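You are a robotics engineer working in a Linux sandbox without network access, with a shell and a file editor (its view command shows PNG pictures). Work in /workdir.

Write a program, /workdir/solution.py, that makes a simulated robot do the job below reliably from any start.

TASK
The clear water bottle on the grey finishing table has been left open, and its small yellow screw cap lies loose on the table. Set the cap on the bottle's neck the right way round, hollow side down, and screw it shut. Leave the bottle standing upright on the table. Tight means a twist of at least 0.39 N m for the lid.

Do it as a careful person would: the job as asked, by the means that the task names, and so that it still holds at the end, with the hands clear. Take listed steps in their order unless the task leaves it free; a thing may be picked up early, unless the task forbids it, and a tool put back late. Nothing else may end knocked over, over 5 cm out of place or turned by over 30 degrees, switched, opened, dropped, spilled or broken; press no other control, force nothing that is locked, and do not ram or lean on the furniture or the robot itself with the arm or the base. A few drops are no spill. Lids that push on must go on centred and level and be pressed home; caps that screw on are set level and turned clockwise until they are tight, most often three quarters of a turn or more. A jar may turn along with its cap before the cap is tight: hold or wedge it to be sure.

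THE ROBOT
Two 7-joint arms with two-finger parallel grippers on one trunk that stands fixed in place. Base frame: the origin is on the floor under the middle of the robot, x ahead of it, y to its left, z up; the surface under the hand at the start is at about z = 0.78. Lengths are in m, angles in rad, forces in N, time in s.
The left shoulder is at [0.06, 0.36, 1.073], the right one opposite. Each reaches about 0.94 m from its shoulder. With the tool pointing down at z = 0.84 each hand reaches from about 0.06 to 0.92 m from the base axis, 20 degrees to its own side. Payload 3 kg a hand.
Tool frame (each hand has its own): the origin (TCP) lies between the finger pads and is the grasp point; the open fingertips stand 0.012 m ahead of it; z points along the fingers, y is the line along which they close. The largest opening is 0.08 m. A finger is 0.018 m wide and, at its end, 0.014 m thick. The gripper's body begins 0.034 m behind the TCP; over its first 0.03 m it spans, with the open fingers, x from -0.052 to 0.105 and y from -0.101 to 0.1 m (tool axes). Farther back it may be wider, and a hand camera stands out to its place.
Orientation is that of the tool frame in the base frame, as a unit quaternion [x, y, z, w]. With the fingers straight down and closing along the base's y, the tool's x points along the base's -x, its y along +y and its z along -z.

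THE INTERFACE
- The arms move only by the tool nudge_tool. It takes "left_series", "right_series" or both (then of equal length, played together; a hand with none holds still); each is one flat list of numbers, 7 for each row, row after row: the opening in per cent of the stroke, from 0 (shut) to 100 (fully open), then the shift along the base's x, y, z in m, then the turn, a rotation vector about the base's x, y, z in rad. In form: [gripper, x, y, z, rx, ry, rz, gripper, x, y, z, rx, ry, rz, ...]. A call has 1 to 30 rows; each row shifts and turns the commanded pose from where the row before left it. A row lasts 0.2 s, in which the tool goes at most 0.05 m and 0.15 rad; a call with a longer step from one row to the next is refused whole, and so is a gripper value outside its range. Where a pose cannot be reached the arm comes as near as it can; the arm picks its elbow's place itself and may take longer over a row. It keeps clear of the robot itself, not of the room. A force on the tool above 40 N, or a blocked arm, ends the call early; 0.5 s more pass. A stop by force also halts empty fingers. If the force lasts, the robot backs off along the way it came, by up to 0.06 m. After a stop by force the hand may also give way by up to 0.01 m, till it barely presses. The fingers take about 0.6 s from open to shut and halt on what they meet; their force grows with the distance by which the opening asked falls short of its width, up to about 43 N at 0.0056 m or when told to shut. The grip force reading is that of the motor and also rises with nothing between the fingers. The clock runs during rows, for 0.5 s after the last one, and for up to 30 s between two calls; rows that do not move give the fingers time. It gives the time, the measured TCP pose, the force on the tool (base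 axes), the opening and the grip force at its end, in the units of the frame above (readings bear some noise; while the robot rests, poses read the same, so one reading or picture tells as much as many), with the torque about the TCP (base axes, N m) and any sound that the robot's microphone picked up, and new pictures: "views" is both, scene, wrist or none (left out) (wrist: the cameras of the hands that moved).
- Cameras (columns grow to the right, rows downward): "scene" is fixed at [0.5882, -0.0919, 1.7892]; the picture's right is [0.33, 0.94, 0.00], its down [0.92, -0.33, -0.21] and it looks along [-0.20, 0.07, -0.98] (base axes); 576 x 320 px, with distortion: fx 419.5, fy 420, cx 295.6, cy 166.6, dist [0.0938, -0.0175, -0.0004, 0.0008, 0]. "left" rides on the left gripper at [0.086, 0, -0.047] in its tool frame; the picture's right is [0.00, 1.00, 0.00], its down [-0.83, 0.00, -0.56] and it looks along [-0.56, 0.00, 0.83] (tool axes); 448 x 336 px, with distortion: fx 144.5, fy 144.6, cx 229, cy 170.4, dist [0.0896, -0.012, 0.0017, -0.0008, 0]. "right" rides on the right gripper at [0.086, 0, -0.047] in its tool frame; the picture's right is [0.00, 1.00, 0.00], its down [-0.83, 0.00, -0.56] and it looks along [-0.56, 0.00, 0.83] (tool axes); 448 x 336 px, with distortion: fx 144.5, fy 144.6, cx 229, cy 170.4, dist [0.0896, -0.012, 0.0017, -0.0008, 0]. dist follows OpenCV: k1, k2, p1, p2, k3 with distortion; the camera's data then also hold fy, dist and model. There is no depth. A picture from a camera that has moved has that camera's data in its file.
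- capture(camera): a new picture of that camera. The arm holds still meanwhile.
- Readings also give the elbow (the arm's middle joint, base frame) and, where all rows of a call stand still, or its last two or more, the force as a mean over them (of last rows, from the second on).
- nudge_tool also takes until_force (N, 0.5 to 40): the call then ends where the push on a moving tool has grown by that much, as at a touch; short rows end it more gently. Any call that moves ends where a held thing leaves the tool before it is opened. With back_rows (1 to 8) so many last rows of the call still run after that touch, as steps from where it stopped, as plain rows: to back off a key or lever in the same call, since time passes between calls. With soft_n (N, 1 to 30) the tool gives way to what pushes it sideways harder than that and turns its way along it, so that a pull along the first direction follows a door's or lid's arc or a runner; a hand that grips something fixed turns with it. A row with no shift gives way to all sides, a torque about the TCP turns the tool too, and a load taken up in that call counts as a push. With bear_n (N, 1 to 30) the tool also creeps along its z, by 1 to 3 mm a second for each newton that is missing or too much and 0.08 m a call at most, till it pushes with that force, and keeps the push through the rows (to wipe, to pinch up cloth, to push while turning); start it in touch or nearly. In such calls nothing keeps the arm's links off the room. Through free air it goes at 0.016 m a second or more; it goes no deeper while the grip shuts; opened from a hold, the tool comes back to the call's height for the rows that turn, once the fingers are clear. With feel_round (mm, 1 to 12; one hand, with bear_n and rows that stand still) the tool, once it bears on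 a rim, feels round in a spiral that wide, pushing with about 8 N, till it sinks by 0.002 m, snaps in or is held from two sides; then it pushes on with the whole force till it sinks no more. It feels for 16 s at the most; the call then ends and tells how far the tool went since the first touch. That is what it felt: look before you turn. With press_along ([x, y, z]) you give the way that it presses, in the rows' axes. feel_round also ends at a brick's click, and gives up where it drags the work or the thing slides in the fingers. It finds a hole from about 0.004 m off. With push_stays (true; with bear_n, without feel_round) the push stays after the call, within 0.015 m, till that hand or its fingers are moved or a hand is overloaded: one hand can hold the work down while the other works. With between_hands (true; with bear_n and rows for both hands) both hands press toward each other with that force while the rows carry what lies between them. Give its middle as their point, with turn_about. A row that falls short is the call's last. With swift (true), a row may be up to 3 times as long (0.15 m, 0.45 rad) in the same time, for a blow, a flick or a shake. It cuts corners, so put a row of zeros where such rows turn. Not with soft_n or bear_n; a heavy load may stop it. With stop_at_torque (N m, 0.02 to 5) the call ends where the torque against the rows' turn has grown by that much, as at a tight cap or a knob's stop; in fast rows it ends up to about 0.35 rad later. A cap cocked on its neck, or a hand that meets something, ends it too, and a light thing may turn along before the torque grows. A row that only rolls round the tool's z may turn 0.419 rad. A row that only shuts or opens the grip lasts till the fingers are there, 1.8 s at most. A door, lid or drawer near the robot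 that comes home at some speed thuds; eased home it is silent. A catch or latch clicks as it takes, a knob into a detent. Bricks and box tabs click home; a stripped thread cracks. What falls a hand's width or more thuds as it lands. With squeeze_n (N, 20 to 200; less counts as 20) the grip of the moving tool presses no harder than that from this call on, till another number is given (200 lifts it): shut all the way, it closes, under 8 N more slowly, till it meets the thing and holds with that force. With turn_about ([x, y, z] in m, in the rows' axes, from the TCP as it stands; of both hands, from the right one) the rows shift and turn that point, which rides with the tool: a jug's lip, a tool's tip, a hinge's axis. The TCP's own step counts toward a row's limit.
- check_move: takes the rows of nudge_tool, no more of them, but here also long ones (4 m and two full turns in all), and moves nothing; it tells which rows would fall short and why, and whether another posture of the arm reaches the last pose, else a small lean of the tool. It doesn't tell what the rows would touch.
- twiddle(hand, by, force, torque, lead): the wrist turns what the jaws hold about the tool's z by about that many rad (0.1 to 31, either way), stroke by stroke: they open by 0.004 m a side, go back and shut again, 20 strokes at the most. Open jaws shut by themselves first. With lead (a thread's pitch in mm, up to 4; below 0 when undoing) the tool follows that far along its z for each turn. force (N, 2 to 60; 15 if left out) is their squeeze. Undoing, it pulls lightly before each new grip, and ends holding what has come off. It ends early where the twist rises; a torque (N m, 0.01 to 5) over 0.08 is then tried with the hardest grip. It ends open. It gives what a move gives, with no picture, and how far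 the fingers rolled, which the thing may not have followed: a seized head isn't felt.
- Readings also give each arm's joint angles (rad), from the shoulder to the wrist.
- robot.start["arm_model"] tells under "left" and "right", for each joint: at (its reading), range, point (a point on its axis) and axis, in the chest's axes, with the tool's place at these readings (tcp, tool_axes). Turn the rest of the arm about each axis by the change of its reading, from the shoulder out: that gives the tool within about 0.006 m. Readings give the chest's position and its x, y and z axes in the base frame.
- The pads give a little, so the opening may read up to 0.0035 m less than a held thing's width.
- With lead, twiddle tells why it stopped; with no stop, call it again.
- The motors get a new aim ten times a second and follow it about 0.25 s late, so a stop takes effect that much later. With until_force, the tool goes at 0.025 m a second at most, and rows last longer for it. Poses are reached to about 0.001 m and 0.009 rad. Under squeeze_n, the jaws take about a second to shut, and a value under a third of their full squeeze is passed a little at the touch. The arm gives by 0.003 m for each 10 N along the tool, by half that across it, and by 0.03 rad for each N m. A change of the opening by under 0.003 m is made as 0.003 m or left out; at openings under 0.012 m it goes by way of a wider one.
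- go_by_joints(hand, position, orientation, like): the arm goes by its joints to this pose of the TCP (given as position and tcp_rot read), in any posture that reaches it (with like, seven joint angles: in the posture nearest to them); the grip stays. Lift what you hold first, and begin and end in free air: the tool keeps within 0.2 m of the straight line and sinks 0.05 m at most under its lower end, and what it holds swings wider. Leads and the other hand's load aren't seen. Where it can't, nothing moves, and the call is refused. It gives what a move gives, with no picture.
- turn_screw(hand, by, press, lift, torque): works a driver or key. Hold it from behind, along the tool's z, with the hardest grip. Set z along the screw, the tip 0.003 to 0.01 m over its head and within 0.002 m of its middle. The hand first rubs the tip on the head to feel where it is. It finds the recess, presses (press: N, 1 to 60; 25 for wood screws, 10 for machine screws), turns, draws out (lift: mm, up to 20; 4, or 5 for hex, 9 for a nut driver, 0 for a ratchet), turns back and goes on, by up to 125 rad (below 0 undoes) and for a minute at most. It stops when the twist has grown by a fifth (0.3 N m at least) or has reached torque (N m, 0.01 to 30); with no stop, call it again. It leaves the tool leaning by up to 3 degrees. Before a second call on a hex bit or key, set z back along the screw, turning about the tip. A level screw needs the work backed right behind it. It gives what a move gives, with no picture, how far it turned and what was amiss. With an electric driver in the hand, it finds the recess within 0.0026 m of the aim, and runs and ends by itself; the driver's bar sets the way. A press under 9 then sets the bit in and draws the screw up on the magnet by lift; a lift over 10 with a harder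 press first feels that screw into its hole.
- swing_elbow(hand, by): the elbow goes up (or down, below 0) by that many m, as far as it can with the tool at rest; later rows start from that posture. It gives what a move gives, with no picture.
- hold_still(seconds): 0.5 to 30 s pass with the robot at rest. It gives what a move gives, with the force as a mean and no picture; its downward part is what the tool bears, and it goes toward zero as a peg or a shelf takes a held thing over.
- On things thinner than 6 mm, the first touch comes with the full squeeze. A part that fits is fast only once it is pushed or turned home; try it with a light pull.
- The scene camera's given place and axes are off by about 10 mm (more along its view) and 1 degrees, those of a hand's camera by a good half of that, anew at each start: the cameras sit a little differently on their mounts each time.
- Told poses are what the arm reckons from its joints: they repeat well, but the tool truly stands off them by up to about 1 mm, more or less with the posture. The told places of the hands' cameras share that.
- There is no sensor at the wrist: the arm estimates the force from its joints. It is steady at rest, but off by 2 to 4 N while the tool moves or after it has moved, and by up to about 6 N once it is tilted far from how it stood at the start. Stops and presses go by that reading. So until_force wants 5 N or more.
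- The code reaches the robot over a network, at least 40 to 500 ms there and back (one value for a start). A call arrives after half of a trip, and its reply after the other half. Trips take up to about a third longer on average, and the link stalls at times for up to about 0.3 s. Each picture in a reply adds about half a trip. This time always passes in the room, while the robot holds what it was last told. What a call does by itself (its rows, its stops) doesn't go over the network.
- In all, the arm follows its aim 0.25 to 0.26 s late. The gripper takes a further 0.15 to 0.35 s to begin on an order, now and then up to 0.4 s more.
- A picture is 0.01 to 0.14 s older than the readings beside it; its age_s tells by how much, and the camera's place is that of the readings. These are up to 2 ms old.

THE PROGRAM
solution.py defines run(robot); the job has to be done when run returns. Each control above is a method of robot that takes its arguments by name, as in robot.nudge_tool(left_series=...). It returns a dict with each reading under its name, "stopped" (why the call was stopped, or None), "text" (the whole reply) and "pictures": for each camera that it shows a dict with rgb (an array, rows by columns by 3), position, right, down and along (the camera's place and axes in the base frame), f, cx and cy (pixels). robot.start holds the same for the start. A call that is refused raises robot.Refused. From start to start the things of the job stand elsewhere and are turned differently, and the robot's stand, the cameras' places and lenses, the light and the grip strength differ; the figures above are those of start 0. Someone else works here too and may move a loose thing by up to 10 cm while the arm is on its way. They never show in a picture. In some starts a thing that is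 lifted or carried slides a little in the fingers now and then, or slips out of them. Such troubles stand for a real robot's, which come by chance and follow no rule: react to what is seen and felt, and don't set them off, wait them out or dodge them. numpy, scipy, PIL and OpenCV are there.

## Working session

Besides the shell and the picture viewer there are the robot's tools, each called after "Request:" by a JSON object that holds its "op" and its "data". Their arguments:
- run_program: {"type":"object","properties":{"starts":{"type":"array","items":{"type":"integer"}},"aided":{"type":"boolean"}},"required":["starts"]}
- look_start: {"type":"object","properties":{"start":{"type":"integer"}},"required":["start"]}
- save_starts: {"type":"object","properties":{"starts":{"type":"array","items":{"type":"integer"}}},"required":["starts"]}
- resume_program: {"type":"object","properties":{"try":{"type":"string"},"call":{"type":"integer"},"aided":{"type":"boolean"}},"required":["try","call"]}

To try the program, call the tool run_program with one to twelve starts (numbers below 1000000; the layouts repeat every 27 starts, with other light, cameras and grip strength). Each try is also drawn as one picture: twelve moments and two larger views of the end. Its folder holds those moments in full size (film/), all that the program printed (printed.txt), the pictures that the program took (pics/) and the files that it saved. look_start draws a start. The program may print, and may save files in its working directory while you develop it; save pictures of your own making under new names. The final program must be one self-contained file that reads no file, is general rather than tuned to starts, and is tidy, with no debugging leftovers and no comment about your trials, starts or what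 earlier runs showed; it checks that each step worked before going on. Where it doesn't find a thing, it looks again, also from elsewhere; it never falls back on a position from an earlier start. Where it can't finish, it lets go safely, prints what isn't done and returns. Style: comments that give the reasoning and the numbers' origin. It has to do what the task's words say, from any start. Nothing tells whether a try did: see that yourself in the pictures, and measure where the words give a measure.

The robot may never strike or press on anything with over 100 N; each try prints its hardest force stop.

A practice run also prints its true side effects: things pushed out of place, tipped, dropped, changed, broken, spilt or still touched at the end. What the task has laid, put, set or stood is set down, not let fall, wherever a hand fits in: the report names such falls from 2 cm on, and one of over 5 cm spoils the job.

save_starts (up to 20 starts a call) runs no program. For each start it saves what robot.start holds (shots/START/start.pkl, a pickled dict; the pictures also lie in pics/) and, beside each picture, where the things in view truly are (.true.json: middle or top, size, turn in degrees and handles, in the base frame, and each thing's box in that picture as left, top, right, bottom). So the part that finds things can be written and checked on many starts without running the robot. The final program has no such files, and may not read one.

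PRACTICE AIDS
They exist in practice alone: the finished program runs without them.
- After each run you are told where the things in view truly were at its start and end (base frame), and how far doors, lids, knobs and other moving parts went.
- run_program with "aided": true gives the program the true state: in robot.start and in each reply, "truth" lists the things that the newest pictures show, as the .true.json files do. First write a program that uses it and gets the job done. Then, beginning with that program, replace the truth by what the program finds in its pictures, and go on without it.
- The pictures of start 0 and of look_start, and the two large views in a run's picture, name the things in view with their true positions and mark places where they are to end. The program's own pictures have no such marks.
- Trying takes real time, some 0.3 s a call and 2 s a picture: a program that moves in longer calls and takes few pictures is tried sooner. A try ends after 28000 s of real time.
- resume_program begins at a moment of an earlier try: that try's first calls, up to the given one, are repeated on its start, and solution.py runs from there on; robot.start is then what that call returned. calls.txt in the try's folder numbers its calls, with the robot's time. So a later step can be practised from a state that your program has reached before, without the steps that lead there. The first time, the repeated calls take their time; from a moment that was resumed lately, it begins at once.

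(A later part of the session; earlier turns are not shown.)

```bash
cd /workdir && cat mk.sh && wc -l src/*.py && cat src/p0_head.py src/p5_job.py
```

```text
#!/bin/sh
cd /workdir; cat src/p*.py > solution.py; [ "$1" = final ] || cat dev/hook.py >> solution.py; python -m py_compile solution.py && python -m pyflakes solution.py 2>/dev/null; wc -l solution.py
   62 src/p0_head.py
  181 src/p1a_eyes.py
  106 src/p1b_fits.py
  140 src/p2_arms.py
  303 src/p3_plan.py
  101 src/p4_body.py
  360 src/p5_job.py
 1253 total
"""Screw the loose yellow cap onto the clear water bottle."""
import collections
import copy
import itertools

import cv2
import numpy as np
from scipy import ndimage, sparse
from scipy.optimize import least_squares
from scipy.spatial.transform import Rotation

HANDS = ("left", "right")
UP = np.array([0.0, 0.0, 1.0])

TABLE = 0.78
CAP_R, CAP_H = 0.0148, 0.0125
BOTTLE_R, BOTTLE_H = 0.0375, 0.258
RING_R, RING_Z = 0.015, TABLE + 0.2445
LABEL_Z = (TABLE + 0.085, TABLE + 0.15)
FLASK_R, FLASK_H = 0.038, 0.252
FLASK_PROFILE = ((0.01, 0.030), (0.05, 0.031), (0.10, 0.028), (0.16, 0.034), (0.21, 0.020), (0.245, 0.019))
FLASK_OUTLINE = ((0.003, 0.031), (0.02, 0.035), (0.05, 0.0345), (0.135, 0.036), (0.152, 0.037), (0.17, 0.036),
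                 (0.225, 0.022), (0.245, 0.0215), (0.252, 0.019))
CLUTTER_H = 0.06
SHAPES = {"bottle": ((BOTTLE_R, TABLE + 0.195), (0.028, TABLE + 0.222), (0.018, TABLE + 0.265)),
          "flask": ((FLASK_R + 0.002, TABLE + 0.19), (0.033, TABLE + 0.212), (0.025, TABLE + FLASK_H)),
          "cap": ((CAP_R, TABLE + CAP_H),)}

SEATED_Z = TABLE + BOTTLE_H
CARRY_Z = {"bottle": TABLE + 0.25, "flask": TABLE + 0.24}
CARRY_WIDTH = {"bottle": 0.028, "flask": 0.0455}
SURVEY_PLACES = ((0.42, 0.21, 1.22), (0.66, 0.21, 1.2), (0.55, 0.45, 1.22), (0.52, 0.14, 1.3))
LEAD = 0.0035 / (2 * np.pi)
TOUCH = 6
TIGHT = 0.39
SIGHTINGS = ((0.1, 0, 0), (0.1, 0, 1), (0.01, -0.04, 1), (0.01, 0.07, 0.4), (0, 0, 0), (0.01, -0.04, -0.4),
             (0.01, 0.06, -1), (0.1, 0, -1))
OPEN, CAP_OPEN = 0.08, 0.056
CLEAR, ROOMY = 0.02, 0.05
SLACK = 0.15
LEEWAY = 0.04
TRAVEL_Z = TABLE + 0.33

CELL = 0.002
GRID_X, GRID_Y = np.arange(0.15, 1.10, CELL), np.arange(-0.65, 0.80, CELL)


def unit(v):
    return v / np.linalg.norm(v, axis=-1, keepdims=True)


def at(xy, z):
    return np.array([xy[0], xy[1], z], float)


def turn(rotvec):
    return Rotation.from_rotvec(rotvec).as_matrix()


def turn_between(a, b):
    return Rotation.from_matrix(b @ np.swapaxes(a, -1, -2)).as_rotvec()



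Held = collections.namedtuple("Held", "hand lean origin middle axis hollow_up looked", defaults=[False, None])


class Job:
    def __init__(self, robot):
        self.body = Body(robot)
        self.room = Room.unknown()
        self.views = []
        self.carried = {"bottle": np.zeros(2), "flask": np.zeros(2)}
        self.held = None
        self.capped = self.tight = False
        self.turned = 0.0

    def let_go(self, hand):
        if self.body.opening[hand] == 0 and not (self.held and self.held.hand == hand):
            self.body.jaws(hand, np.clip(self.body.width(hand) + 0.025, CAP_OPEN, OPEN))

    def park(self, hand):
        side = self.body.arms[hand].side
        self.let_go(hand)
        self.body.withdraw(hand)
        self.body.go_to(hand, np.array([0.42, 0.38 * side, 1.25]), tool_axes(-0.7 * side, 0), self.room)

    def stand_clear(self):
        if self.held and self.body.width(self.held.hand) < CAP_H - 0.004:
            self.held = None
        for hand in list(reversed(self.body.trails)):
            if self.held and self.held.hand == hand:
                self.body.withdraw(hand)
            else:
                self.park(hand)
        for hand in HANDS:
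            self.let_go(hand)

    def enter(self, path, opening=None):
        other = HANDS[path.hand == "left"]
        if other not in self.body.trails:
            self.park(other)
        if opening:
            self.body.jaws(path.hand, opening)
        self.body.travel(path.hand, path.postures[-1], self.room)

    def survey(self):
        body = self.body
        self.views = [body.look("scene")]
        for count, (x, y, z) in enumerate(SURVEY_PLACES):
            for hand in HANDS:
                body.go_to(hand, np.array([x, y * body.arms[hand].side, z]), tool_axes(0, 0), Room.unknown())
                self.views.append(body.look(hand))
            missing = self.read_views() if count else True
            if not missing or missing == ["flask"] and count == len(SURVEY_PLACES) - 1:
                return
        raise Trouble(f"the {missing[0]} is nowhere to be seen")

    def read_views(self):
        for view in self.views:
            view.correct(self.body.mounts.get(view.camera, np.zeros(6)))
        things, under = {"bottle": pooled(self.views, spot_rings).xy}, TABLE
        if not self.held:
            neck = SEATED_Z - CAP_H / 2
            caps = {z: pooled(self.views, lambda view: spot_caps(view, z + CAP_H / 2))
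                    for z in (TABLE, TABLE + CLUTTER_H, neck)}
            under = max(caps, key=lambda z: caps[z].score * (1.2 if z == TABLE else 1))
            self.capped = under == neck
            things["bottle" if self.capped else "cap"] = caps[under].xy
        if not self.capped:
            self.tight, self.turned = False, 0.0
        things["flask"] = spot_flask(self.views)
        found = {name: xy for name, xy in things.items() if xy is not None}
        standing = {name: xy for name, xy in found.items() if name != "cap" or under == TABLE}
        self.room = Room(*bare_table(self.views[1:], standing), found, under_cap=under)
        return [name for name in things if name not in found]

    def calibrate(self, path):
        body, hand, arm = self.body, path.hand, self.body.arms[path.hand]
        self.enter(path, OPEN)
        ring, sightings = self.room.things["bottle"], []
        for back, aside, roll in SIGHTINGS:
            axes = path.axes @ turn([0, 0, roll])
            position = path.places[0] - axes @ [aside, 0, back]
            steps, reached = arm.follow(body.joints(hand)[None], position, axes, 8)
            if reached.all() and arm.slack(steps).min() > SLACK and self.room.clearance(arm, steps, OPEN).min() > CLEAR:
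                body.move(hand, position, axes)
                view = body.look(hand)
                found = measure_ring(view, ring)
                if found is not None:
                    sightings.append((view, found))
        if len(sightings) < 5:
            raise Trouble(f"the {hand} camera saw the bottle's ring too seldom")
        mount, ring, miss = fit_mount(sightings)
        if miss > 1:
            raise Trouble(f"the {hand} camera's sightings of the ring disagree")
        body.mounts[hand] = mount
        self.read_views()
        self.room = self.room.but(bottle=ring)

    def sight(self, hand, name):
        view, near = self.body.look(hand), self.room.things[name]
        for reach in 0.03, 0.13:
            if name == "flask":
                found = measure_flask(view, near, reach)
            elif name == "cap":
                found = measure_cap(view, near, self.room.under_cap + CAP_H / 2, reach)
            else:
                found = measure_cap(view, near, SEATED_Z, reach) if self.capped else measure_ring(view, near, reach)
            if found is not None:
                self.room = self.room.but(**{name: found})
                return view
        raise Trouble(f"the {name} is not where it was")

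    def approach(self, path, name, opening=None):
        self.enter(path, opening)
        self.body.advance(path.hand, path.places[-2], path.axes)
        view = self.sight(path.hand, name)
        if np.linalg.norm(self.room.things[name] - path.places[-4, :2]) > 0.012:
            raise Shifted(f"the {name} is elsewhere than planned")
        return view

    def grip(self, hand, name, width, squeeze=200):
        if abs(self.body.jaws(hand, 0, squeeze) - width) > 0.004:
            raise Trouble(f"the {name} is not between the fingers")

    def carry(self, name, path):
        body, hand = self.body, path.hand
        self.approach(path, name, OPEN)
        origin = at(self.room.things[name], CARRY_Z[name])
        body.advance(hand, origin + 0.03 * UP, path.axes)
        body.advance(hand, origin, path.axes, speed=0.05, until_force=2 * TOUCH)
        self.grip(hand, name, CARRY_WIDTH[name])
        try:
            body.move(hand, origin + 0.017 * UP, speed=0.03)
            body.move(hand, path.places[0] + 0.017 * UP, path.axes, speed=0.07)
        finally:
            body.touch_down(hand, 0.024)
            here = body.pose(hand)[0]
            self.carried[name] = self.carried[name] + (here - origin)[:2]
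            self.room = self.room.but(**{name: here[:2]})
            body.trails[hand] = [(at(here, path.places[1, 2]), path.axes)]
        self.let_go(hand)
        body.withdraw(hand)
        self.sight(hand, name)

    def take_in_hand(self, held):
        looked = measure_held_cap(self.body.look(held.hand), *self.body.pose(held.hand), held.middle, held.axis)
        self.held = held._replace(looked=looked)

    def check_hold(self):
        held = self.held
        self.take_in_hand(held)
        if self.held.looked is None or held.looked is None:
            self.held = held._replace(looked=None)
            raise Shifted("the cap cannot be made out between the fingers")
        slide, self.held = self.held.looked - held.looked, held
        if np.linalg.norm(slide[:3]) > 0.002 or abs(slide[3]) > 0.1:
            return held.middle + slide[:3], turn([0, -slide[3], 0])
        return held.middle, np.eye(3)

    def pick_cap(self, path):
        body, hand, lean = self.body, path.hand, lean_of(path.axes)
        view = self.approach(path, "cap", CAP_OPEN)
        xy = self.room.things["cap"]
        hollow_up = hollow_side_up(view, at(xy, self.room.under_cap + CAP_H / 2))
        body.advance(hand, at(xy, path.places[1, 2]), path.axes)
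        body.advance(hand, at(xy, path.places[0, 2] + 0.008), path.axes, speed=0.05, until_force=2 * TOUCH)
        if not body.touch_down(hand, 0.016) or body.pose(hand)[0][2] > path.places[0, 2] + 0.005:
            raise Trouble("the fingertips did not meet the surface beside the cap")
        self.grip(hand, "cap", 2 * CAP_R, squeeze=25)
        tcp, axes = body.pose(hand)
        middle = axes.T @ (at(xy, tcp[2] - grip_above_cap(lean)) - tcp) * [1, 0, 1]
        self.take_in_hand(Held(hand, lean, xy, middle, axes.T @ UP, hollow_up))
        self.room = self.room.but(cap=None)
        body.withdraw(hand)

    def turn_over(self, give, take):
        body, held = self.body, self.held
        self.enter(give)
        body.advance(give.hand, give.places[0], give.axes)
        self.enter(take, 0.044)
        middle, _ = self.check_hold()
        tcp, axes = body.pose(give.hand)
        deep = np.array([0, 0, 0.002])
        place = tcp + axes @ middle - take.axes @ deep
        body.advance(take.hand, place - 0.03 * take.axes[:, 2], take.axes)
        body.move(take.hand, place, take.axes, speed=0.05, until_force=2 * TOUCH)
        self.grip(take.hand, "cap", 2 * CAP_R, squeeze=25)
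        self.held = Held(take.hand, 0.0, held.origin, deep, -UP)
        self.let_go(give.hand)
        body.withdraw(give.hand)
        self.take_in_hand(self.held)
        body.withdraw(take.hand)

    def seat_cap(self, path):
        body, hand = self.body, path.hand
        self.approach(path, "bottle")
        for _ in range(4):
            middle, righting = self.check_hold()
            seated = self.slip_on(hand, path.axes @ righting, middle)
            if seated:
                self.held, self.capped = None, True
                self.let_go(hand)
            body.withdraw(hand, keep=1)
            self.sight(hand, "bottle")
            if seated:
                return body.withdraw(hand)
        self.held = self.held._replace(looked=None)
        raise Shifted("the cap does not sink onto the neck")

    def slip_on(self, hand, axes, middle):
        body, tilted = self.body, axes @ tilt_of(self.held.lean)
        levelling = turn_between(tilted, axes)
        low = unit(np.cross(UP, levelling))
        above = at(self.room.things["bottle"], SEATED_Z + 0.022) + 0.004 * low - tilted @ middle
        body.advance(hand, above, tilted)
        body.advance(hand, above, tilted)
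        if not body.touch_down(hand, 0.028):
            raise Trouble("the cap did not meet the neck")
        body.rows(hand, [[0, 0, 0.0005, 0, 0, 0]] + [[*(-0.0015 * low), 0, 0, 0]] * 4)
        low_edge = tilted @ middle + CAP_R * low - 0.005 * UP
        body.rows(hand, [[0, 0, 0, *(levelling / 5)]] * 5, turn_about=low_edge.tolist(), until_force=TOUCH)
        touched = body.touch_down(hand, 0.012)
        tcp, axes = body.pose(hand)
        return touched and abs((tcp + axes @ middle)[2] - SEATED_Z) < 0.0035

    def lay_cap(self, path):
        body, hand = self.body, path.hand
        self.enter(path)
        body.advance(hand, path.places[2], path.axes)
        body.advance(hand, path.places[1], path.axes, speed=0.05)
        body.advance(hand, path.places[1], path.axes)
        if not body.touch_down(hand, 0.028):
            raise Trouble("the cap did not meet the table")
        self.held = None
        self.room = self.room.but(cap=path.places[0, :2])
        self.room.under_cap = TABLE
        self.let_go(hand)
        body.withdraw(hand)

    def screw(self, hold, path):
        body, hand, half = self.body, path.hand, stroke_of(lean_of(path.axes))
        self.enter(hold, OPEN)
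        body.advance(hold.hand, hold.places[1], hold.axes)
        self.approach(path, "bottle", CAP_OPEN)
        shift = at(self.room.things["bottle"] - path.places[0, :2], 0)
        body.move(hold.hand, hold.places[1] + shift, hold.axes)
        body.advance(hold.hand, hold.places[0] + shift, hold.axes, speed=0.05)
        self.grip(hold.hand, "bottle", 2 * BOTTLE_R - 0.003)
        self.sight(hand, "bottle")
        place = at(self.room.things["bottle"], path.places[0, 2])
        body.advance(hand, place + 0.02 * UP, path.axes)
        body.advance(hand, place, path.axes, speed=0.05, until_force=2 * TOUCH)
        snug = False
        for _ in range(int(8 / half) + 4):
            body.move(hand, place - min(self.turned, 1.5 * np.pi) * LEAD * UP, turn(half * UP) @ path.axes)
            self.grip(hand, "cap", 2 * CAP_R)
            before = body.pose(hand)[1]
            if snug:
                self.tight, snug = self.tighten(hand, hold.hand), False
            else:
                row = [0, 0, -0.08 * LEAD, 0, 0, -0.08]
                snug = bool(body.rows(hand, [row] * int(2 * half / 0.08), stop_at_torque=0.9 * TIGHT))
            self.turned -= turn_between(before, body.pose(hand)[1])[2]
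            print("   stroke", round(np.degrees(self.turned)), snug, self.tight)
            self.let_go(hand)
            if self.tight:
                body.withdraw(hand, keep=1)
                self.let_go(hold.hand)
                self.sight(hand, "bottle")
                return self.stand_clear()
        raise Trouble("the cap does not become tight")

    def tighten(self, hand, holder):
        def twist_after(angle):
            self.body.rows(hand, [[0, 0, 0, 0, 0, -angle]])
            return (self.body.now[hand + "_wrist_torque"][2] - self.body.now[holder + "_wrist_torque"][2]) / 2

        unloaded, twists = np.mean([twist_after(0) for _ in range(4)]), []
        for _ in range(14):
            twists.append(twist_after(0.05) - unloaded)
            if len(twists) > 3 and np.mean(twists[-3:]) > 1.6 * TIGHT:
                break
        print("   twists", np.round(twists, 2))
        return np.mean(twists[-4:]) > 1.15 * TIGHT

    def displaced(self):
        return [name for name, shift in self.carried.items() if np.linalg.norm(shift) > LEEWAY]

    def undone(self):
        cap = [] if self.tight else ["the cap is not screwed tight" if self.capped else "the cap is not on the bottle"]
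        return cap + [f"the {name} is not back in its place" for name in self.displaced()]

    def go_on_with_cap(self):
        body, room, held = self.body, self.room, self.held
        arm, other = body.arms[held.hand], body.arms[HANDS[held.hand == "left"]]
        if held.looked is not None and held.hollow_up:
            paths = plan_turning(room, arm, other, held.lean)
            if paths:
                return self.turn_over(*paths)
        elif held.looked is not None:
            path = plan_seat(room, arm, held.lean, body.joints(held.hand))
            if path:
                return self.seat_cap(path)
        path = plan_laying(room, arm, held.lean, held.origin)
        if path is None:
            raise Trouble("there is no room to lay the cap down")
        return self.lay_cap(path)

    def put_back(self):
        for name in self.displaced():
            if name in self.room.things:
                path = plan_return(self.room, self.body.arms, name, self.room.things[name] - self.carried[name])
                if path:
                    return self.carry(name, path)
        raise Trouble("no clear way was found to put things back")

    def next_step(self):
        body, room = self.body, self.room
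        if self.held:
            return self.go_on_with_cap()
        if self.tight:
            return self.put_back()
        for hand in HANDS:
            sighting = hand not in body.mounts and not self.capped and plan_sighting(room, body.arms[hand])
            if sighting:
                return self.calibrate(sighting)
        plan = plan_job(room, body.arms)
        if plan is None:
            raise Trouble("no clear way to do the job was found")
        for name in "flask", "bottle":
            if name in plan.paths:
                return self.carry(name, plan.paths[name])
        if "pick" in plan.paths:
            return self.pick_cap(plan.paths["pick"])
        return self.screw(plan.paths["hold"], plan.paths["screw"])

    def work(self):
        surveyed, troubles = False, collections.Counter()
        for _ in range(60):
            try:
                self.stand_clear()
                if not surveyed:
                    self.survey()
                    surveyed = True
                if not self.undone():
                    break
                self.next_step()
            except Trouble as trouble:
                print(f"Trouble: {trouble}.")
                surveyed = surveyed and isinstance(trouble, Shifted)
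                troubles[str(trouble)] += 1
                if troubles[str(trouble)] > 4:
                    break
        for hand in HANDS:
            self.park(hand)
        print(f"Not done: {'; '.join(self.undone())}." if self.undone() else "Done: the bottle is screwed shut.")


def run(robot):
    Job(robot).work()
```

```bash
cd /workdir && cat src/p3_plan.py src/p4_body.py
```

```text
class Room:
    def __init__(self, bare, table, things, clutter_top=TABLE + CLUTTER_H, under_cap=TABLE):
        self.things, self.clutter_top, self.under_cap = things, clutter_top, under_cap
        self.to_clutter = CELL * ndimage.distance_transform_edt(bare | ~table)
        self.to_edge = CELL * ndimage.distance_transform_edt(table)
        self.to_table = CELL * ndimage.distance_transform_edt(~table)

    @classmethod
    def unknown(cls):
        ahead = np.broadcast_to(GRID_X[:, None] > 0.25, (len(GRID_X), len(GRID_Y)))
        return cls(~ahead, ahead, {}, TABLE + BOTTLE_H + 0.014)

    def but(self, **things):
        other = copy.copy(self)
        other.things = {name: xy for name, xy in {**self.things, **things}.items() if xy is not None}
        return other

    @staticmethod
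    def look_up(grid, xy):
        i = np.clip(np.round((xy[..., 0] - GRID_X[0]) / CELL), 0, len(GRID_X) - 1).astype(int)
        j = np.clip(np.round((xy[..., 1] - GRID_Y[0]) / CELL), 0, len(GRID_Y) - 1).astype(int)
        return grid[i, j]

    def floor_space(self, xy, but=None):
        space = self.look_up(self.to_clutter, xy)
        for name, place in self.things.items():
            if name != but:
                space = np.minimum(space, np.linalg.norm(xy - place, axis=-1) - SHAPES[name][0][0])
        return space

    def passable(self, name, goals):
        here = self.things[name]
        way = here + np.linspace(0, 1, 30)[:, None, None] * (goals - here)
        needed = min(SHAPES[name][0][0] + 0.012, self.floor_space(here, name) - 0.003)
        return self.floor_space(way, name).min(0) > needed

    def clearance(self, arm, q, opening, handling=None, other=None):
        middles, radii = arm.balls(q, opening), arm.radii
        xy, z = middles[..., :2], middles[..., 2]
        gap = np.hypot(self.look_up(self.to_clutter, xy), np.maximum(z - self.clutter_top, 0)) - radii + 0.014
        gap[..., :-4] = np.minimum(gap, z - radii - TABLE + 0.016)[..., :-4]
        for name, place in self.things.items():
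            part = slice(0, arm.hand_from if name == handling else None)
            for radius, top in SHAPES[name]:
                aside = np.maximum(np.linalg.norm(xy - place, axis=-1) - radius, 0)
                gap[..., part] = np.minimum(gap, np.hypot(aside, np.maximum(z - top, 0)) - radii)[..., part]
        known = np.maximum(0.3 - self.look_up(self.to_table, xy), 0.5 - np.linalg.norm(xy - arm.shoulder[:2], axis=-1))
        gap = np.minimum(gap, np.minimum(known, xy[..., 0] + 0.17)).min(-1)
        trunk = np.linalg.norm(middles - np.clip(middles, [-1, -0.25, 0], [0, 0.25, 1.1]), axis=-1) - 0.13 - radii
        gap = np.minimum(gap, trunk[..., 8:].min(-1))
        own = np.linalg.norm(middles[..., arm.hand_from:, None, :] - middles[..., None, :9, :], axis=-1)
        gap = np.minimum(gap, (own - radii[arm.hand_from:, None] - radii[:9]).min((-1, -2)))
        if other is not None:
            squares = np.sum(middles ** 2, -1)[..., None] + np.sum(other[0] ** 2, -1) - 2 * middles @ other[0].T
            gap = np.minimum(gap, (np.sqrt(np.maximum(squares, 0)) - radii[:, None] - other[1]).min((-1, -2)) - 0.005)
        return gap


Path = collections.namedtuple("Path", "cost clearance hand axes places postures swept")
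Plan = collections.namedtuple("Plan", "cost paths")


def worry(clearance):
    return 2 * np.clip((ROOMY - clearance) / (ROOMY - CLEAR), 0, None) ** 2


def cheapest(plans):
    return min(filter(None, plans), key=lambda plan: plan.cost, default=None)


def plan_path(room, arm, options, opening, handling=None, other=None, near=None, roll=0, turned=lambda axes: ()):
    costs, axes, places = (np.array(column) for column in zip(*options))
    q, index = arm.postures(places[:, 0], axes, roll)
    if not len(q):
        return None
    clear = room.clearance(arm, q, opening, handling, other)
    change = (q - (arm.home if near is None else near)) * [1, 1, 1, 0.3, 1, 0.3, 0.3]
    cost = costs[index] + 0.06 * np.linalg.norm(change, axis=1) + 3 * np.clip(0.35 - arm.slack(q), 0, None)
    order = np.array([k for k in np.argsort(cost + worry(clear)) if clear[k] > CLEAR])
    for first in range(0, min(len(order), 120), 30):
        pick = order[first:first + 30]
        way, tool = places[index[pick]], axes[index[pick]]
        postures, legs = [q[pick]], []
        for leg in range(1, way.shape[1]):
            length = np.linalg.norm(way[:, leg] - way[:, leg - 1], axis=1).max()
            legs.append(arm.follow(postures[-1], way[:, leg], tool, int(length / 0.03) + 1))
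            postures.append(legs[-1][0][-1])
        legs += [arm.follow(q[pick], way[:, 0], aim, 4) for aim in turned(tool)]
        steps = np.vstack([q[pick][None]] + [steps for steps, _ in legs])
        least = np.minimum(clear[pick], room.clearance(arm, steps, opening, handling).min(0))
        good = np.all([arm.slack(steps).min(0) > SLACK, least > CLEAR, *(reached for _, reached in legs)], axis=0)
        if good.any():
            total = np.where(good, cost[pick] + worry(least), np.inf)
            k = total.argmin()
            return Path(total[k], least[k], arm.hand, tool[k], way[k], np.array(postures)[:, k], steps[:, k])
    return None


def bearing(arm, xy):
    return np.arctan2(xy[1] - arm.shoulder[1], xy[0] - arm.shoulder[0])


def from_above(arm, place, lean, swings, cost=0, onward=()):
    inward = unit(at(arm.shoulder - place, 0))
    options = []
    for heading in bearing(arm, place) + np.radians(swings):
        axes = tool_axes(heading, abs(lean), lean > 0)
        look = place + 0.02 * UP - 0.045 * axes[:, 2]
        for back in (0, 0.07):
            entry = at(look + back * inward, max(TRAVEL_Z, look[2] + 0.06))
            options.append((cost + 0.3 * back, axes, [*onward, place, place + 0.02 * UP, look, entry]))
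    return options


def lean_of(axes):
    return np.arccos(np.clip(-axes[2, 2], -1, 1)) * np.sign(axes[2, 0])


def grip_above_cap(lean):
    return 0.012 * np.cos(lean) + 0.007 * abs(np.sin(lean)) - CAP_H / 2


def stroke_of(lean):
    return np.interp(abs(lean), [0, 0.35, 1.0], [1.2, 0.6, 0.4])


def tilt_of(lean):
    return turn([0, -0.25 if lean > 0.1 else 0.25, 0])


def plan_sighting(room, arm):
    ring, options = at(room.things["bottle"], RING_Z), []
    outward = unit(at(ring - arm.shoulder, 0))
    for lean in np.radians([0, 20, 40, 60]):
        for swing in np.radians([-30, 0, 30]):
            axes = tool_axes(bearing(arm, ring) + swing, lean, lean > 0)
            for short in 0, 0.05, 0.1, 0.15:
                near = ring + 0.02 * UP - (0.05 + short) * axes[:, 2]
                options.append((lean ** 2 + 20 * short, axes, [near, near + 0.04 * outward, near - 0.1 * axes[:, 2]]))
    return plan_path(room, arm, options, OPEN, roll=1.2)


def plan_pick(room, arm, lean, xy):
    place, room = at(xy, room.under_cap + CAP_H / 2 + grip_above_cap(lean)), room.but(cap=None)
    if room.under_cap > TABLE:
        room.clutter_top = room.under_cap - 0.015
    options = from_above(arm, place, lean, range(-180, 180, 15), 1.5 * lean ** 2 + 0.4 * (lean < 0))
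    return plan_path(room, arm, options, CAP_OPEN)


def plan_seat(room, arm, lean, near=None):
    options = from_above(arm, at(room.things["bottle"], SEATED_Z + grip_above_cap(lean)), lean, range(-180, 180, 30))
    return plan_path(room.but(cap=None), arm, options, CAP_OPEN, "bottle", near=near,
                     turned=lambda axes: [axes @ tilt_of(lean)])


def plan_turning(room, giver, taker, lean):
    spots = np.stack(np.meshgrid(GRID_X[::25], GRID_Y[::25]), -1).reshape(-1, 2)
    spread = np.minimum(np.minimum(room.look_up(room.to_edge, spots), room.floor_space(spots)), 0.13)
    for spot in spots[np.argsort(0.3 * np.linalg.norm(spots - [0.55, 0], axis=1) - spread)[:6]]:
        for z, swing in itertools.product((TABLE + 0.22, TABLE + 0.38), (0, 0.5, -0.5)):
            cap, level = at(spot, z), tool_axes(swing - giver.side * np.pi / 2, np.pi / 2)
            tcp = cap - grip_above_cap(lean) * level[:, 2]
            rolled = [level @ turn([0, 0, roll]) @ turn([0, lean, 0]) for roll in np.arange(8) * np.pi / 4]
            give = plan_path(room, giver, [(0, axes, [tcp, tcp - 0.06 * axes[:, 2]]) for axes in rolled], CAP_OPEN)
            if give:
                facing = give.axes @ turn([0, np.pi - lean, 0])
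                options = [(0, facing @ turn([0, 0, roll]), [cap, cap + 0.1 * level[:, 2]]) for roll in (1.571, -1.571)]
                arm = [part[:giver.hand_from] for part in giver.obstacle(give.postures[0], CAP_OPEN)]
                take = plan_path(room, taker, options, CAP_OPEN, other=arm)
                if take and give.cost + take.cost < 1.5:
                    return give, take
    return None


def plan_setting(room, arms):
    best = None
    for lean in np.radians([0, 15, 25, -15, 35, 45, 55]):
        for arm in arms.values():
            if (best is None or best.cost > 1.5 * lean ** 2 + 0.25) and plan_seat(room, arm, lean):
                pick = plan_pick(room, arm, lean, room.things["cap"])
                seat = pick and plan_seat(room, arm, lean, pick.postures[-1])
                best = cheapest([best, seat and Plan(pick.cost + seat.cost, {"pick": pick, "seat": seat})])
    return best


def plan_hold(room, arm, other):
    xy, options = room.things["bottle"], []
    for heading in bearing(arm, xy) + np.radians(range(-110, 111, 10)):
        for flipped, height in (False, 0.16), (True, 0.125):
            axes = tool_axes(heading, np.pi / 2, flipped)
            grip = at(xy, TABLE + height) - 0.0075 * axes[:, 2]
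            entry = at(grip - 0.1 * axes[:, 2], TRAVEL_Z + 0.04)
            options.append((0.2 * flipped, axes, [grip, grip - 0.065 * axes[:, 2], entry]))
    return plan_path(room.but(cap=None), arm, options, OPEN, "bottle", other)


def plan_screwing(room, arms):
    place, best = at(room.things["bottle"], SEATED_Z + 0.005), None
    for lean in np.radians([0, 20, 40, 60, 75]):
        for capper, holder in (arms["left"], arms["right"]), (arms["right"], arms["left"]):
            if best is None or best.cost > 0.6 * lean + 0.25:
                options = from_above(capper, place, lean, (-30, -15, 0, 15, 30), 0.6 * lean)
                screw = plan_path(room, capper, options, CAP_OPEN, "bottle",
                                  turned=lambda axes: [turn(way * stroke_of(lean) * UP) @ axes for way in (1, -1)])
                hold = screw and plan_hold(room, holder, capper.obstacle(screw.swept[::2], CAP_OPEN))
                best = cheapest([best, hold and Plan(hold.cost + screw.cost, {"hold": hold, "screw": screw})])
    return best


def plan_carry(room, arms, name, goal):
    goal, best = at(goal, CARRY_Z[name]), None
    for lean in np.radians([0, 20, 40, 60]):
        for arm in arms.values():
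            if best is None or best.cost > 0.5 * lean ** 2 + 0.15:
                options = from_above(arm, at(room.things[name], goal[2]), lean, range(-90, 91, 30), 0.5 * lean ** 2,
                                     onward=[goal, goal + 0.07 * UP, goal])
                best = cheapest([best, plan_path(room.but(**{name: None}), arm, options, OPEN)])
    return best


def free_spots(room, name, passing=True):
    radius = SHAPES[name][0][0]
    spots = np.vstack([circle(at(room.things[name], 0), 0.035 * k, 8 + 4 * k)[:, :2] for k in range(1, 10)])
    return spots[(room.floor_space(spots, name) > radius + 0.02) & (room.look_up(room.to_edge, spots) > radius + 0.005)
                 & (room.passable(name, spots) | (not passing))]


def plan_return(room, arms, name, home):
    spots = np.vstack([home, circle(at(home, 0), 0.015, 8)[:, :2], circle(at(home, 0), 0.03, 12)[:, :2]])
    steady = room.look_up(room.to_edge, spots) >= min(SHAPES[name][0][0] + 0.005, room.look_up(room.to_edge, home))
    return next(filter(None, (plan_carry(room, arms, name, spot)
                              for spot in spots[steady & room.passable(name, spots)])), None)


def plan_laying(room, arm, lean, near):
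    room = room.but(cap=near)
    room.under_cap = TABLE
    spots = free_spots(room, "cap", passing=False)
    spots = spots[np.minimum(room.floor_space(spots, "cap"), room.look_up(room.to_edge, spots)) > 0.06]
    return next(filter(None, (plan_pick(room, arm, lean, spot) for spot in spots[::2])), None)


def plan_in_place(room, arms, budget=np.inf):
    screwing = plan_screwing(room, arms)
    if screwing is None or screwing.cost > budget:
        return None
    setting = plan_setting(room, arms) if "cap" in room.things else Plan(0, {})
    return setting and Plan(setting.cost + screwing.cost, {**setting.paths, **screwing.paths})


def plan_making_way(room, arms, name, plan_rest, best, ideal_cost):
    for spot in free_spots(room, name):
        distance = np.linalg.norm(spot - room.things[name])
        cost = 1.2 + 1.0 * (distance > LEEWAY) + 2 * distance
        budget = best.cost - cost - 0.3 if best else np.inf
        if budget < ideal_cost:
            break
        rest = plan_rest(room.but(**{name: spot}), budget)
        carry = rest and plan_carry(room, arms, name, spot)
        best = cheapest([best, carry and Plan(cost + carry.cost + rest.cost, {name: carry, **rest.paths})])
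    return best


def plan_job(room, arms):
    def in_place(room, budget=np.inf):
        return plan_in_place(room, arms, budget)

    def moving_bottle(room, best):
        picks = (plan_pick(room.but(bottle=None), arm, lean, room.things["cap"])
                 for lean in np.radians([0, 25, 45]) for arm in arms.values()) if "cap" in room.things else ()
        pick = cheapest(picks)
        return plan_making_way(room, arms, "bottle", in_place, best, pick.cost + 0.4) if pick else best

    best = in_place(room)
    if best and best.cost < 2:
        return best
    best = moving_bottle(room, best)
    if "flask" in room.things:
        ideal = in_place(room.but(flask=None))
        if ideal:
            best = plan_making_way(room, arms, "flask", in_place, best, ideal.cost)
    return best


def plan_travel(room, arm, start, goal, opening, other):
    def least_gap(a, b):
        along = np.linspace(0, 1, int(np.abs(b - a).max() / 0.07) + 2)[:, None, None]
        return room.clearance(arm, a + along * (b - a), opening, other=other).min(0)

    needed = min(ROOMY, room.clearance(arm, np.array([start, goal]), opening, other=other).min()) - 0.004
    if least_gap(start[None], goal[None]) > needed:
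        return [goal]
    chance = np.random.default_rng(0)
    for middle, spread in ((start + goal) / 2, 0.25), ((start + goal) / 2, 0.5), (arm.home, 0.4), (arm.home, 0.8):
        vias = middle + spread * chance.normal(size=(400, 7))
        vias = vias[(arm.slack(vias) > 2 * SLACK) & (room.clearance(arm, vias, opening, other=other) > ROOMY)][:100]
        if len(vias):
            vias = vias[np.minimum(least_gap(start, vias), least_gap(vias, goal)) > needed]
        if len(vias):
            return [min(vias, key=lambda q: np.linalg.norm(q - start) + np.linalg.norm(q - goal)), goal]
    return None


class Trouble(Exception):
    pass


class Shifted(Trouble):
    pass


class Body:
    def __init__(self, robot):
        self.robot = robot
        self.now = robot.start
        self.arms = {hand: Arm(hand, robot.start) for hand in HANDS}
        self.opening = {hand: min(robot.start[hand + "_width"], OPEN) for hand in HANDS}
        self.mounts = {}
        self.trails = {}

    def call(self, control, **arguments):
        try:
            self.now = getattr(self.robot, control)(**arguments)
        except self.robot.Refused as refusal:
            raise Trouble(f"{control} was refused: {refusal}") from None
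        return self.now

    def pose(self, hand):
        return np.array(self.now[hand + "_position"]), Rotation.from_quat(self.now[hand + "_tcp_rot"]).as_matrix()

    def joints(self, hand):
        return np.array(self.now[hand + "_joint angles"])

    def width(self, hand):
        return self.now[hand + "_width"]

    def look(self, camera):
        view = View(camera, self.robot.capture(camera=camera)["pictures"][camera])
        view.correct(self.mounts.get(camera, np.zeros(6)))
        return view

    def rows(self, hand, steps, **options):
        grip = 100 * self.opening[hand] / OPEN
        series = [float(value) for step in steps for value in (grip, *step)]
        return self.call("nudge_tool", **{hand + "_series": series}, **options)["stopped"]

    def jaws(self, hand, opening, squeeze=200):
        self.opening[hand] = opening
        self.rows(hand, np.zeros((2, 6)), squeeze_n=squeeze)
        return self.width(hand)

    def move(self, hand, position, axes=None, speed=0.2, **options):
        here, axes_now = self.pose(hand)
        whole = np.r_[position - here, turn_between(axes_now, axes_now if axes is None else axes)]
        count = int(1.6 * max(np.linalg.norm(whole[:3]) / (0.2 * speed), np.linalg.norm(whole[3:]) / 0.14)) + 1
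        shares = np.diff(1 - np.cos(np.linspace(0, np.pi, count + 1))) / 2
        for first in range(0, count, 30):
            stopped = self.rows(hand, np.outer(shares[first:first + 30], whole), **options)
            if stopped:
                raise Trouble(f"the {hand} hand was stopped: {stopped}")
        if np.linalg.norm(self.pose(hand)[0] - position) > 0.006:
            raise Trouble(f"the {hand} hand fell short of its aim")

    def advance(self, hand, position, axes=None, speed=0.2, **options):
        self.trails.setdefault(hand, []).append(self.pose(hand))
        self.move(hand, position, axes, speed, **options)

    def withdraw(self, hand, keep=0):
        while len(self.trails.get(hand, ())) > keep:
            self.move(hand, *self.trails[hand].pop())
        if not keep:
            self.trails.pop(hand, None)

    def touch_down(self, hand, depth):
        return self.rows(hand, [[0, 0, -0.002, 0, 0, 0]] * int(np.ceil(depth / 0.002)), until_force=TOUCH) is not None

    def travel(self, hand, goal, room):
        arm, other = self.arms[hand], self.arms[HANDS[hand == "left"]]
        obstacle = other.balls(self.joints(other.hand), OPEN), other.radii
        for _ in range(20):
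            q = self.joints(hand)
            if np.abs(goal - q).max() < 0.08:
                return
            way = plan_travel(room, arm, q, goal, OPEN, obstacle)
            if way is None:
                break
            hops = np.ceil(np.abs(way[0] - q).max() / 0.7)
            like = q + (way[0] - q) / hops
            position, axes = arm.pose(like)
            stopped = self.call("go_by_joints", hand=hand, position=position.tolist(), like=like.tolist(),
                                orientation=Rotation.from_matrix(axes).as_quat().tolist())["stopped"]
            if stopped:
                raise Trouble(f"the {hand} arm was stopped: {stopped}")
            if hops == 1 and len(way) == 1 and np.abs(goal - self.joints(hand)).max() < 0.25:
                return
        raise Trouble(f"the {hand} arm found no way to its next posture")

    def go_to(self, hand, position, axes, room):
        path = plan_path(room, self.arms[hand], [(0, axes, [position])], OPEN)
        if path is None:
            raise Trouble(f"the {hand} arm has no clear posture at {np.round(position, 2)}")
        self.travel(hand, path.postures[0], room)
```

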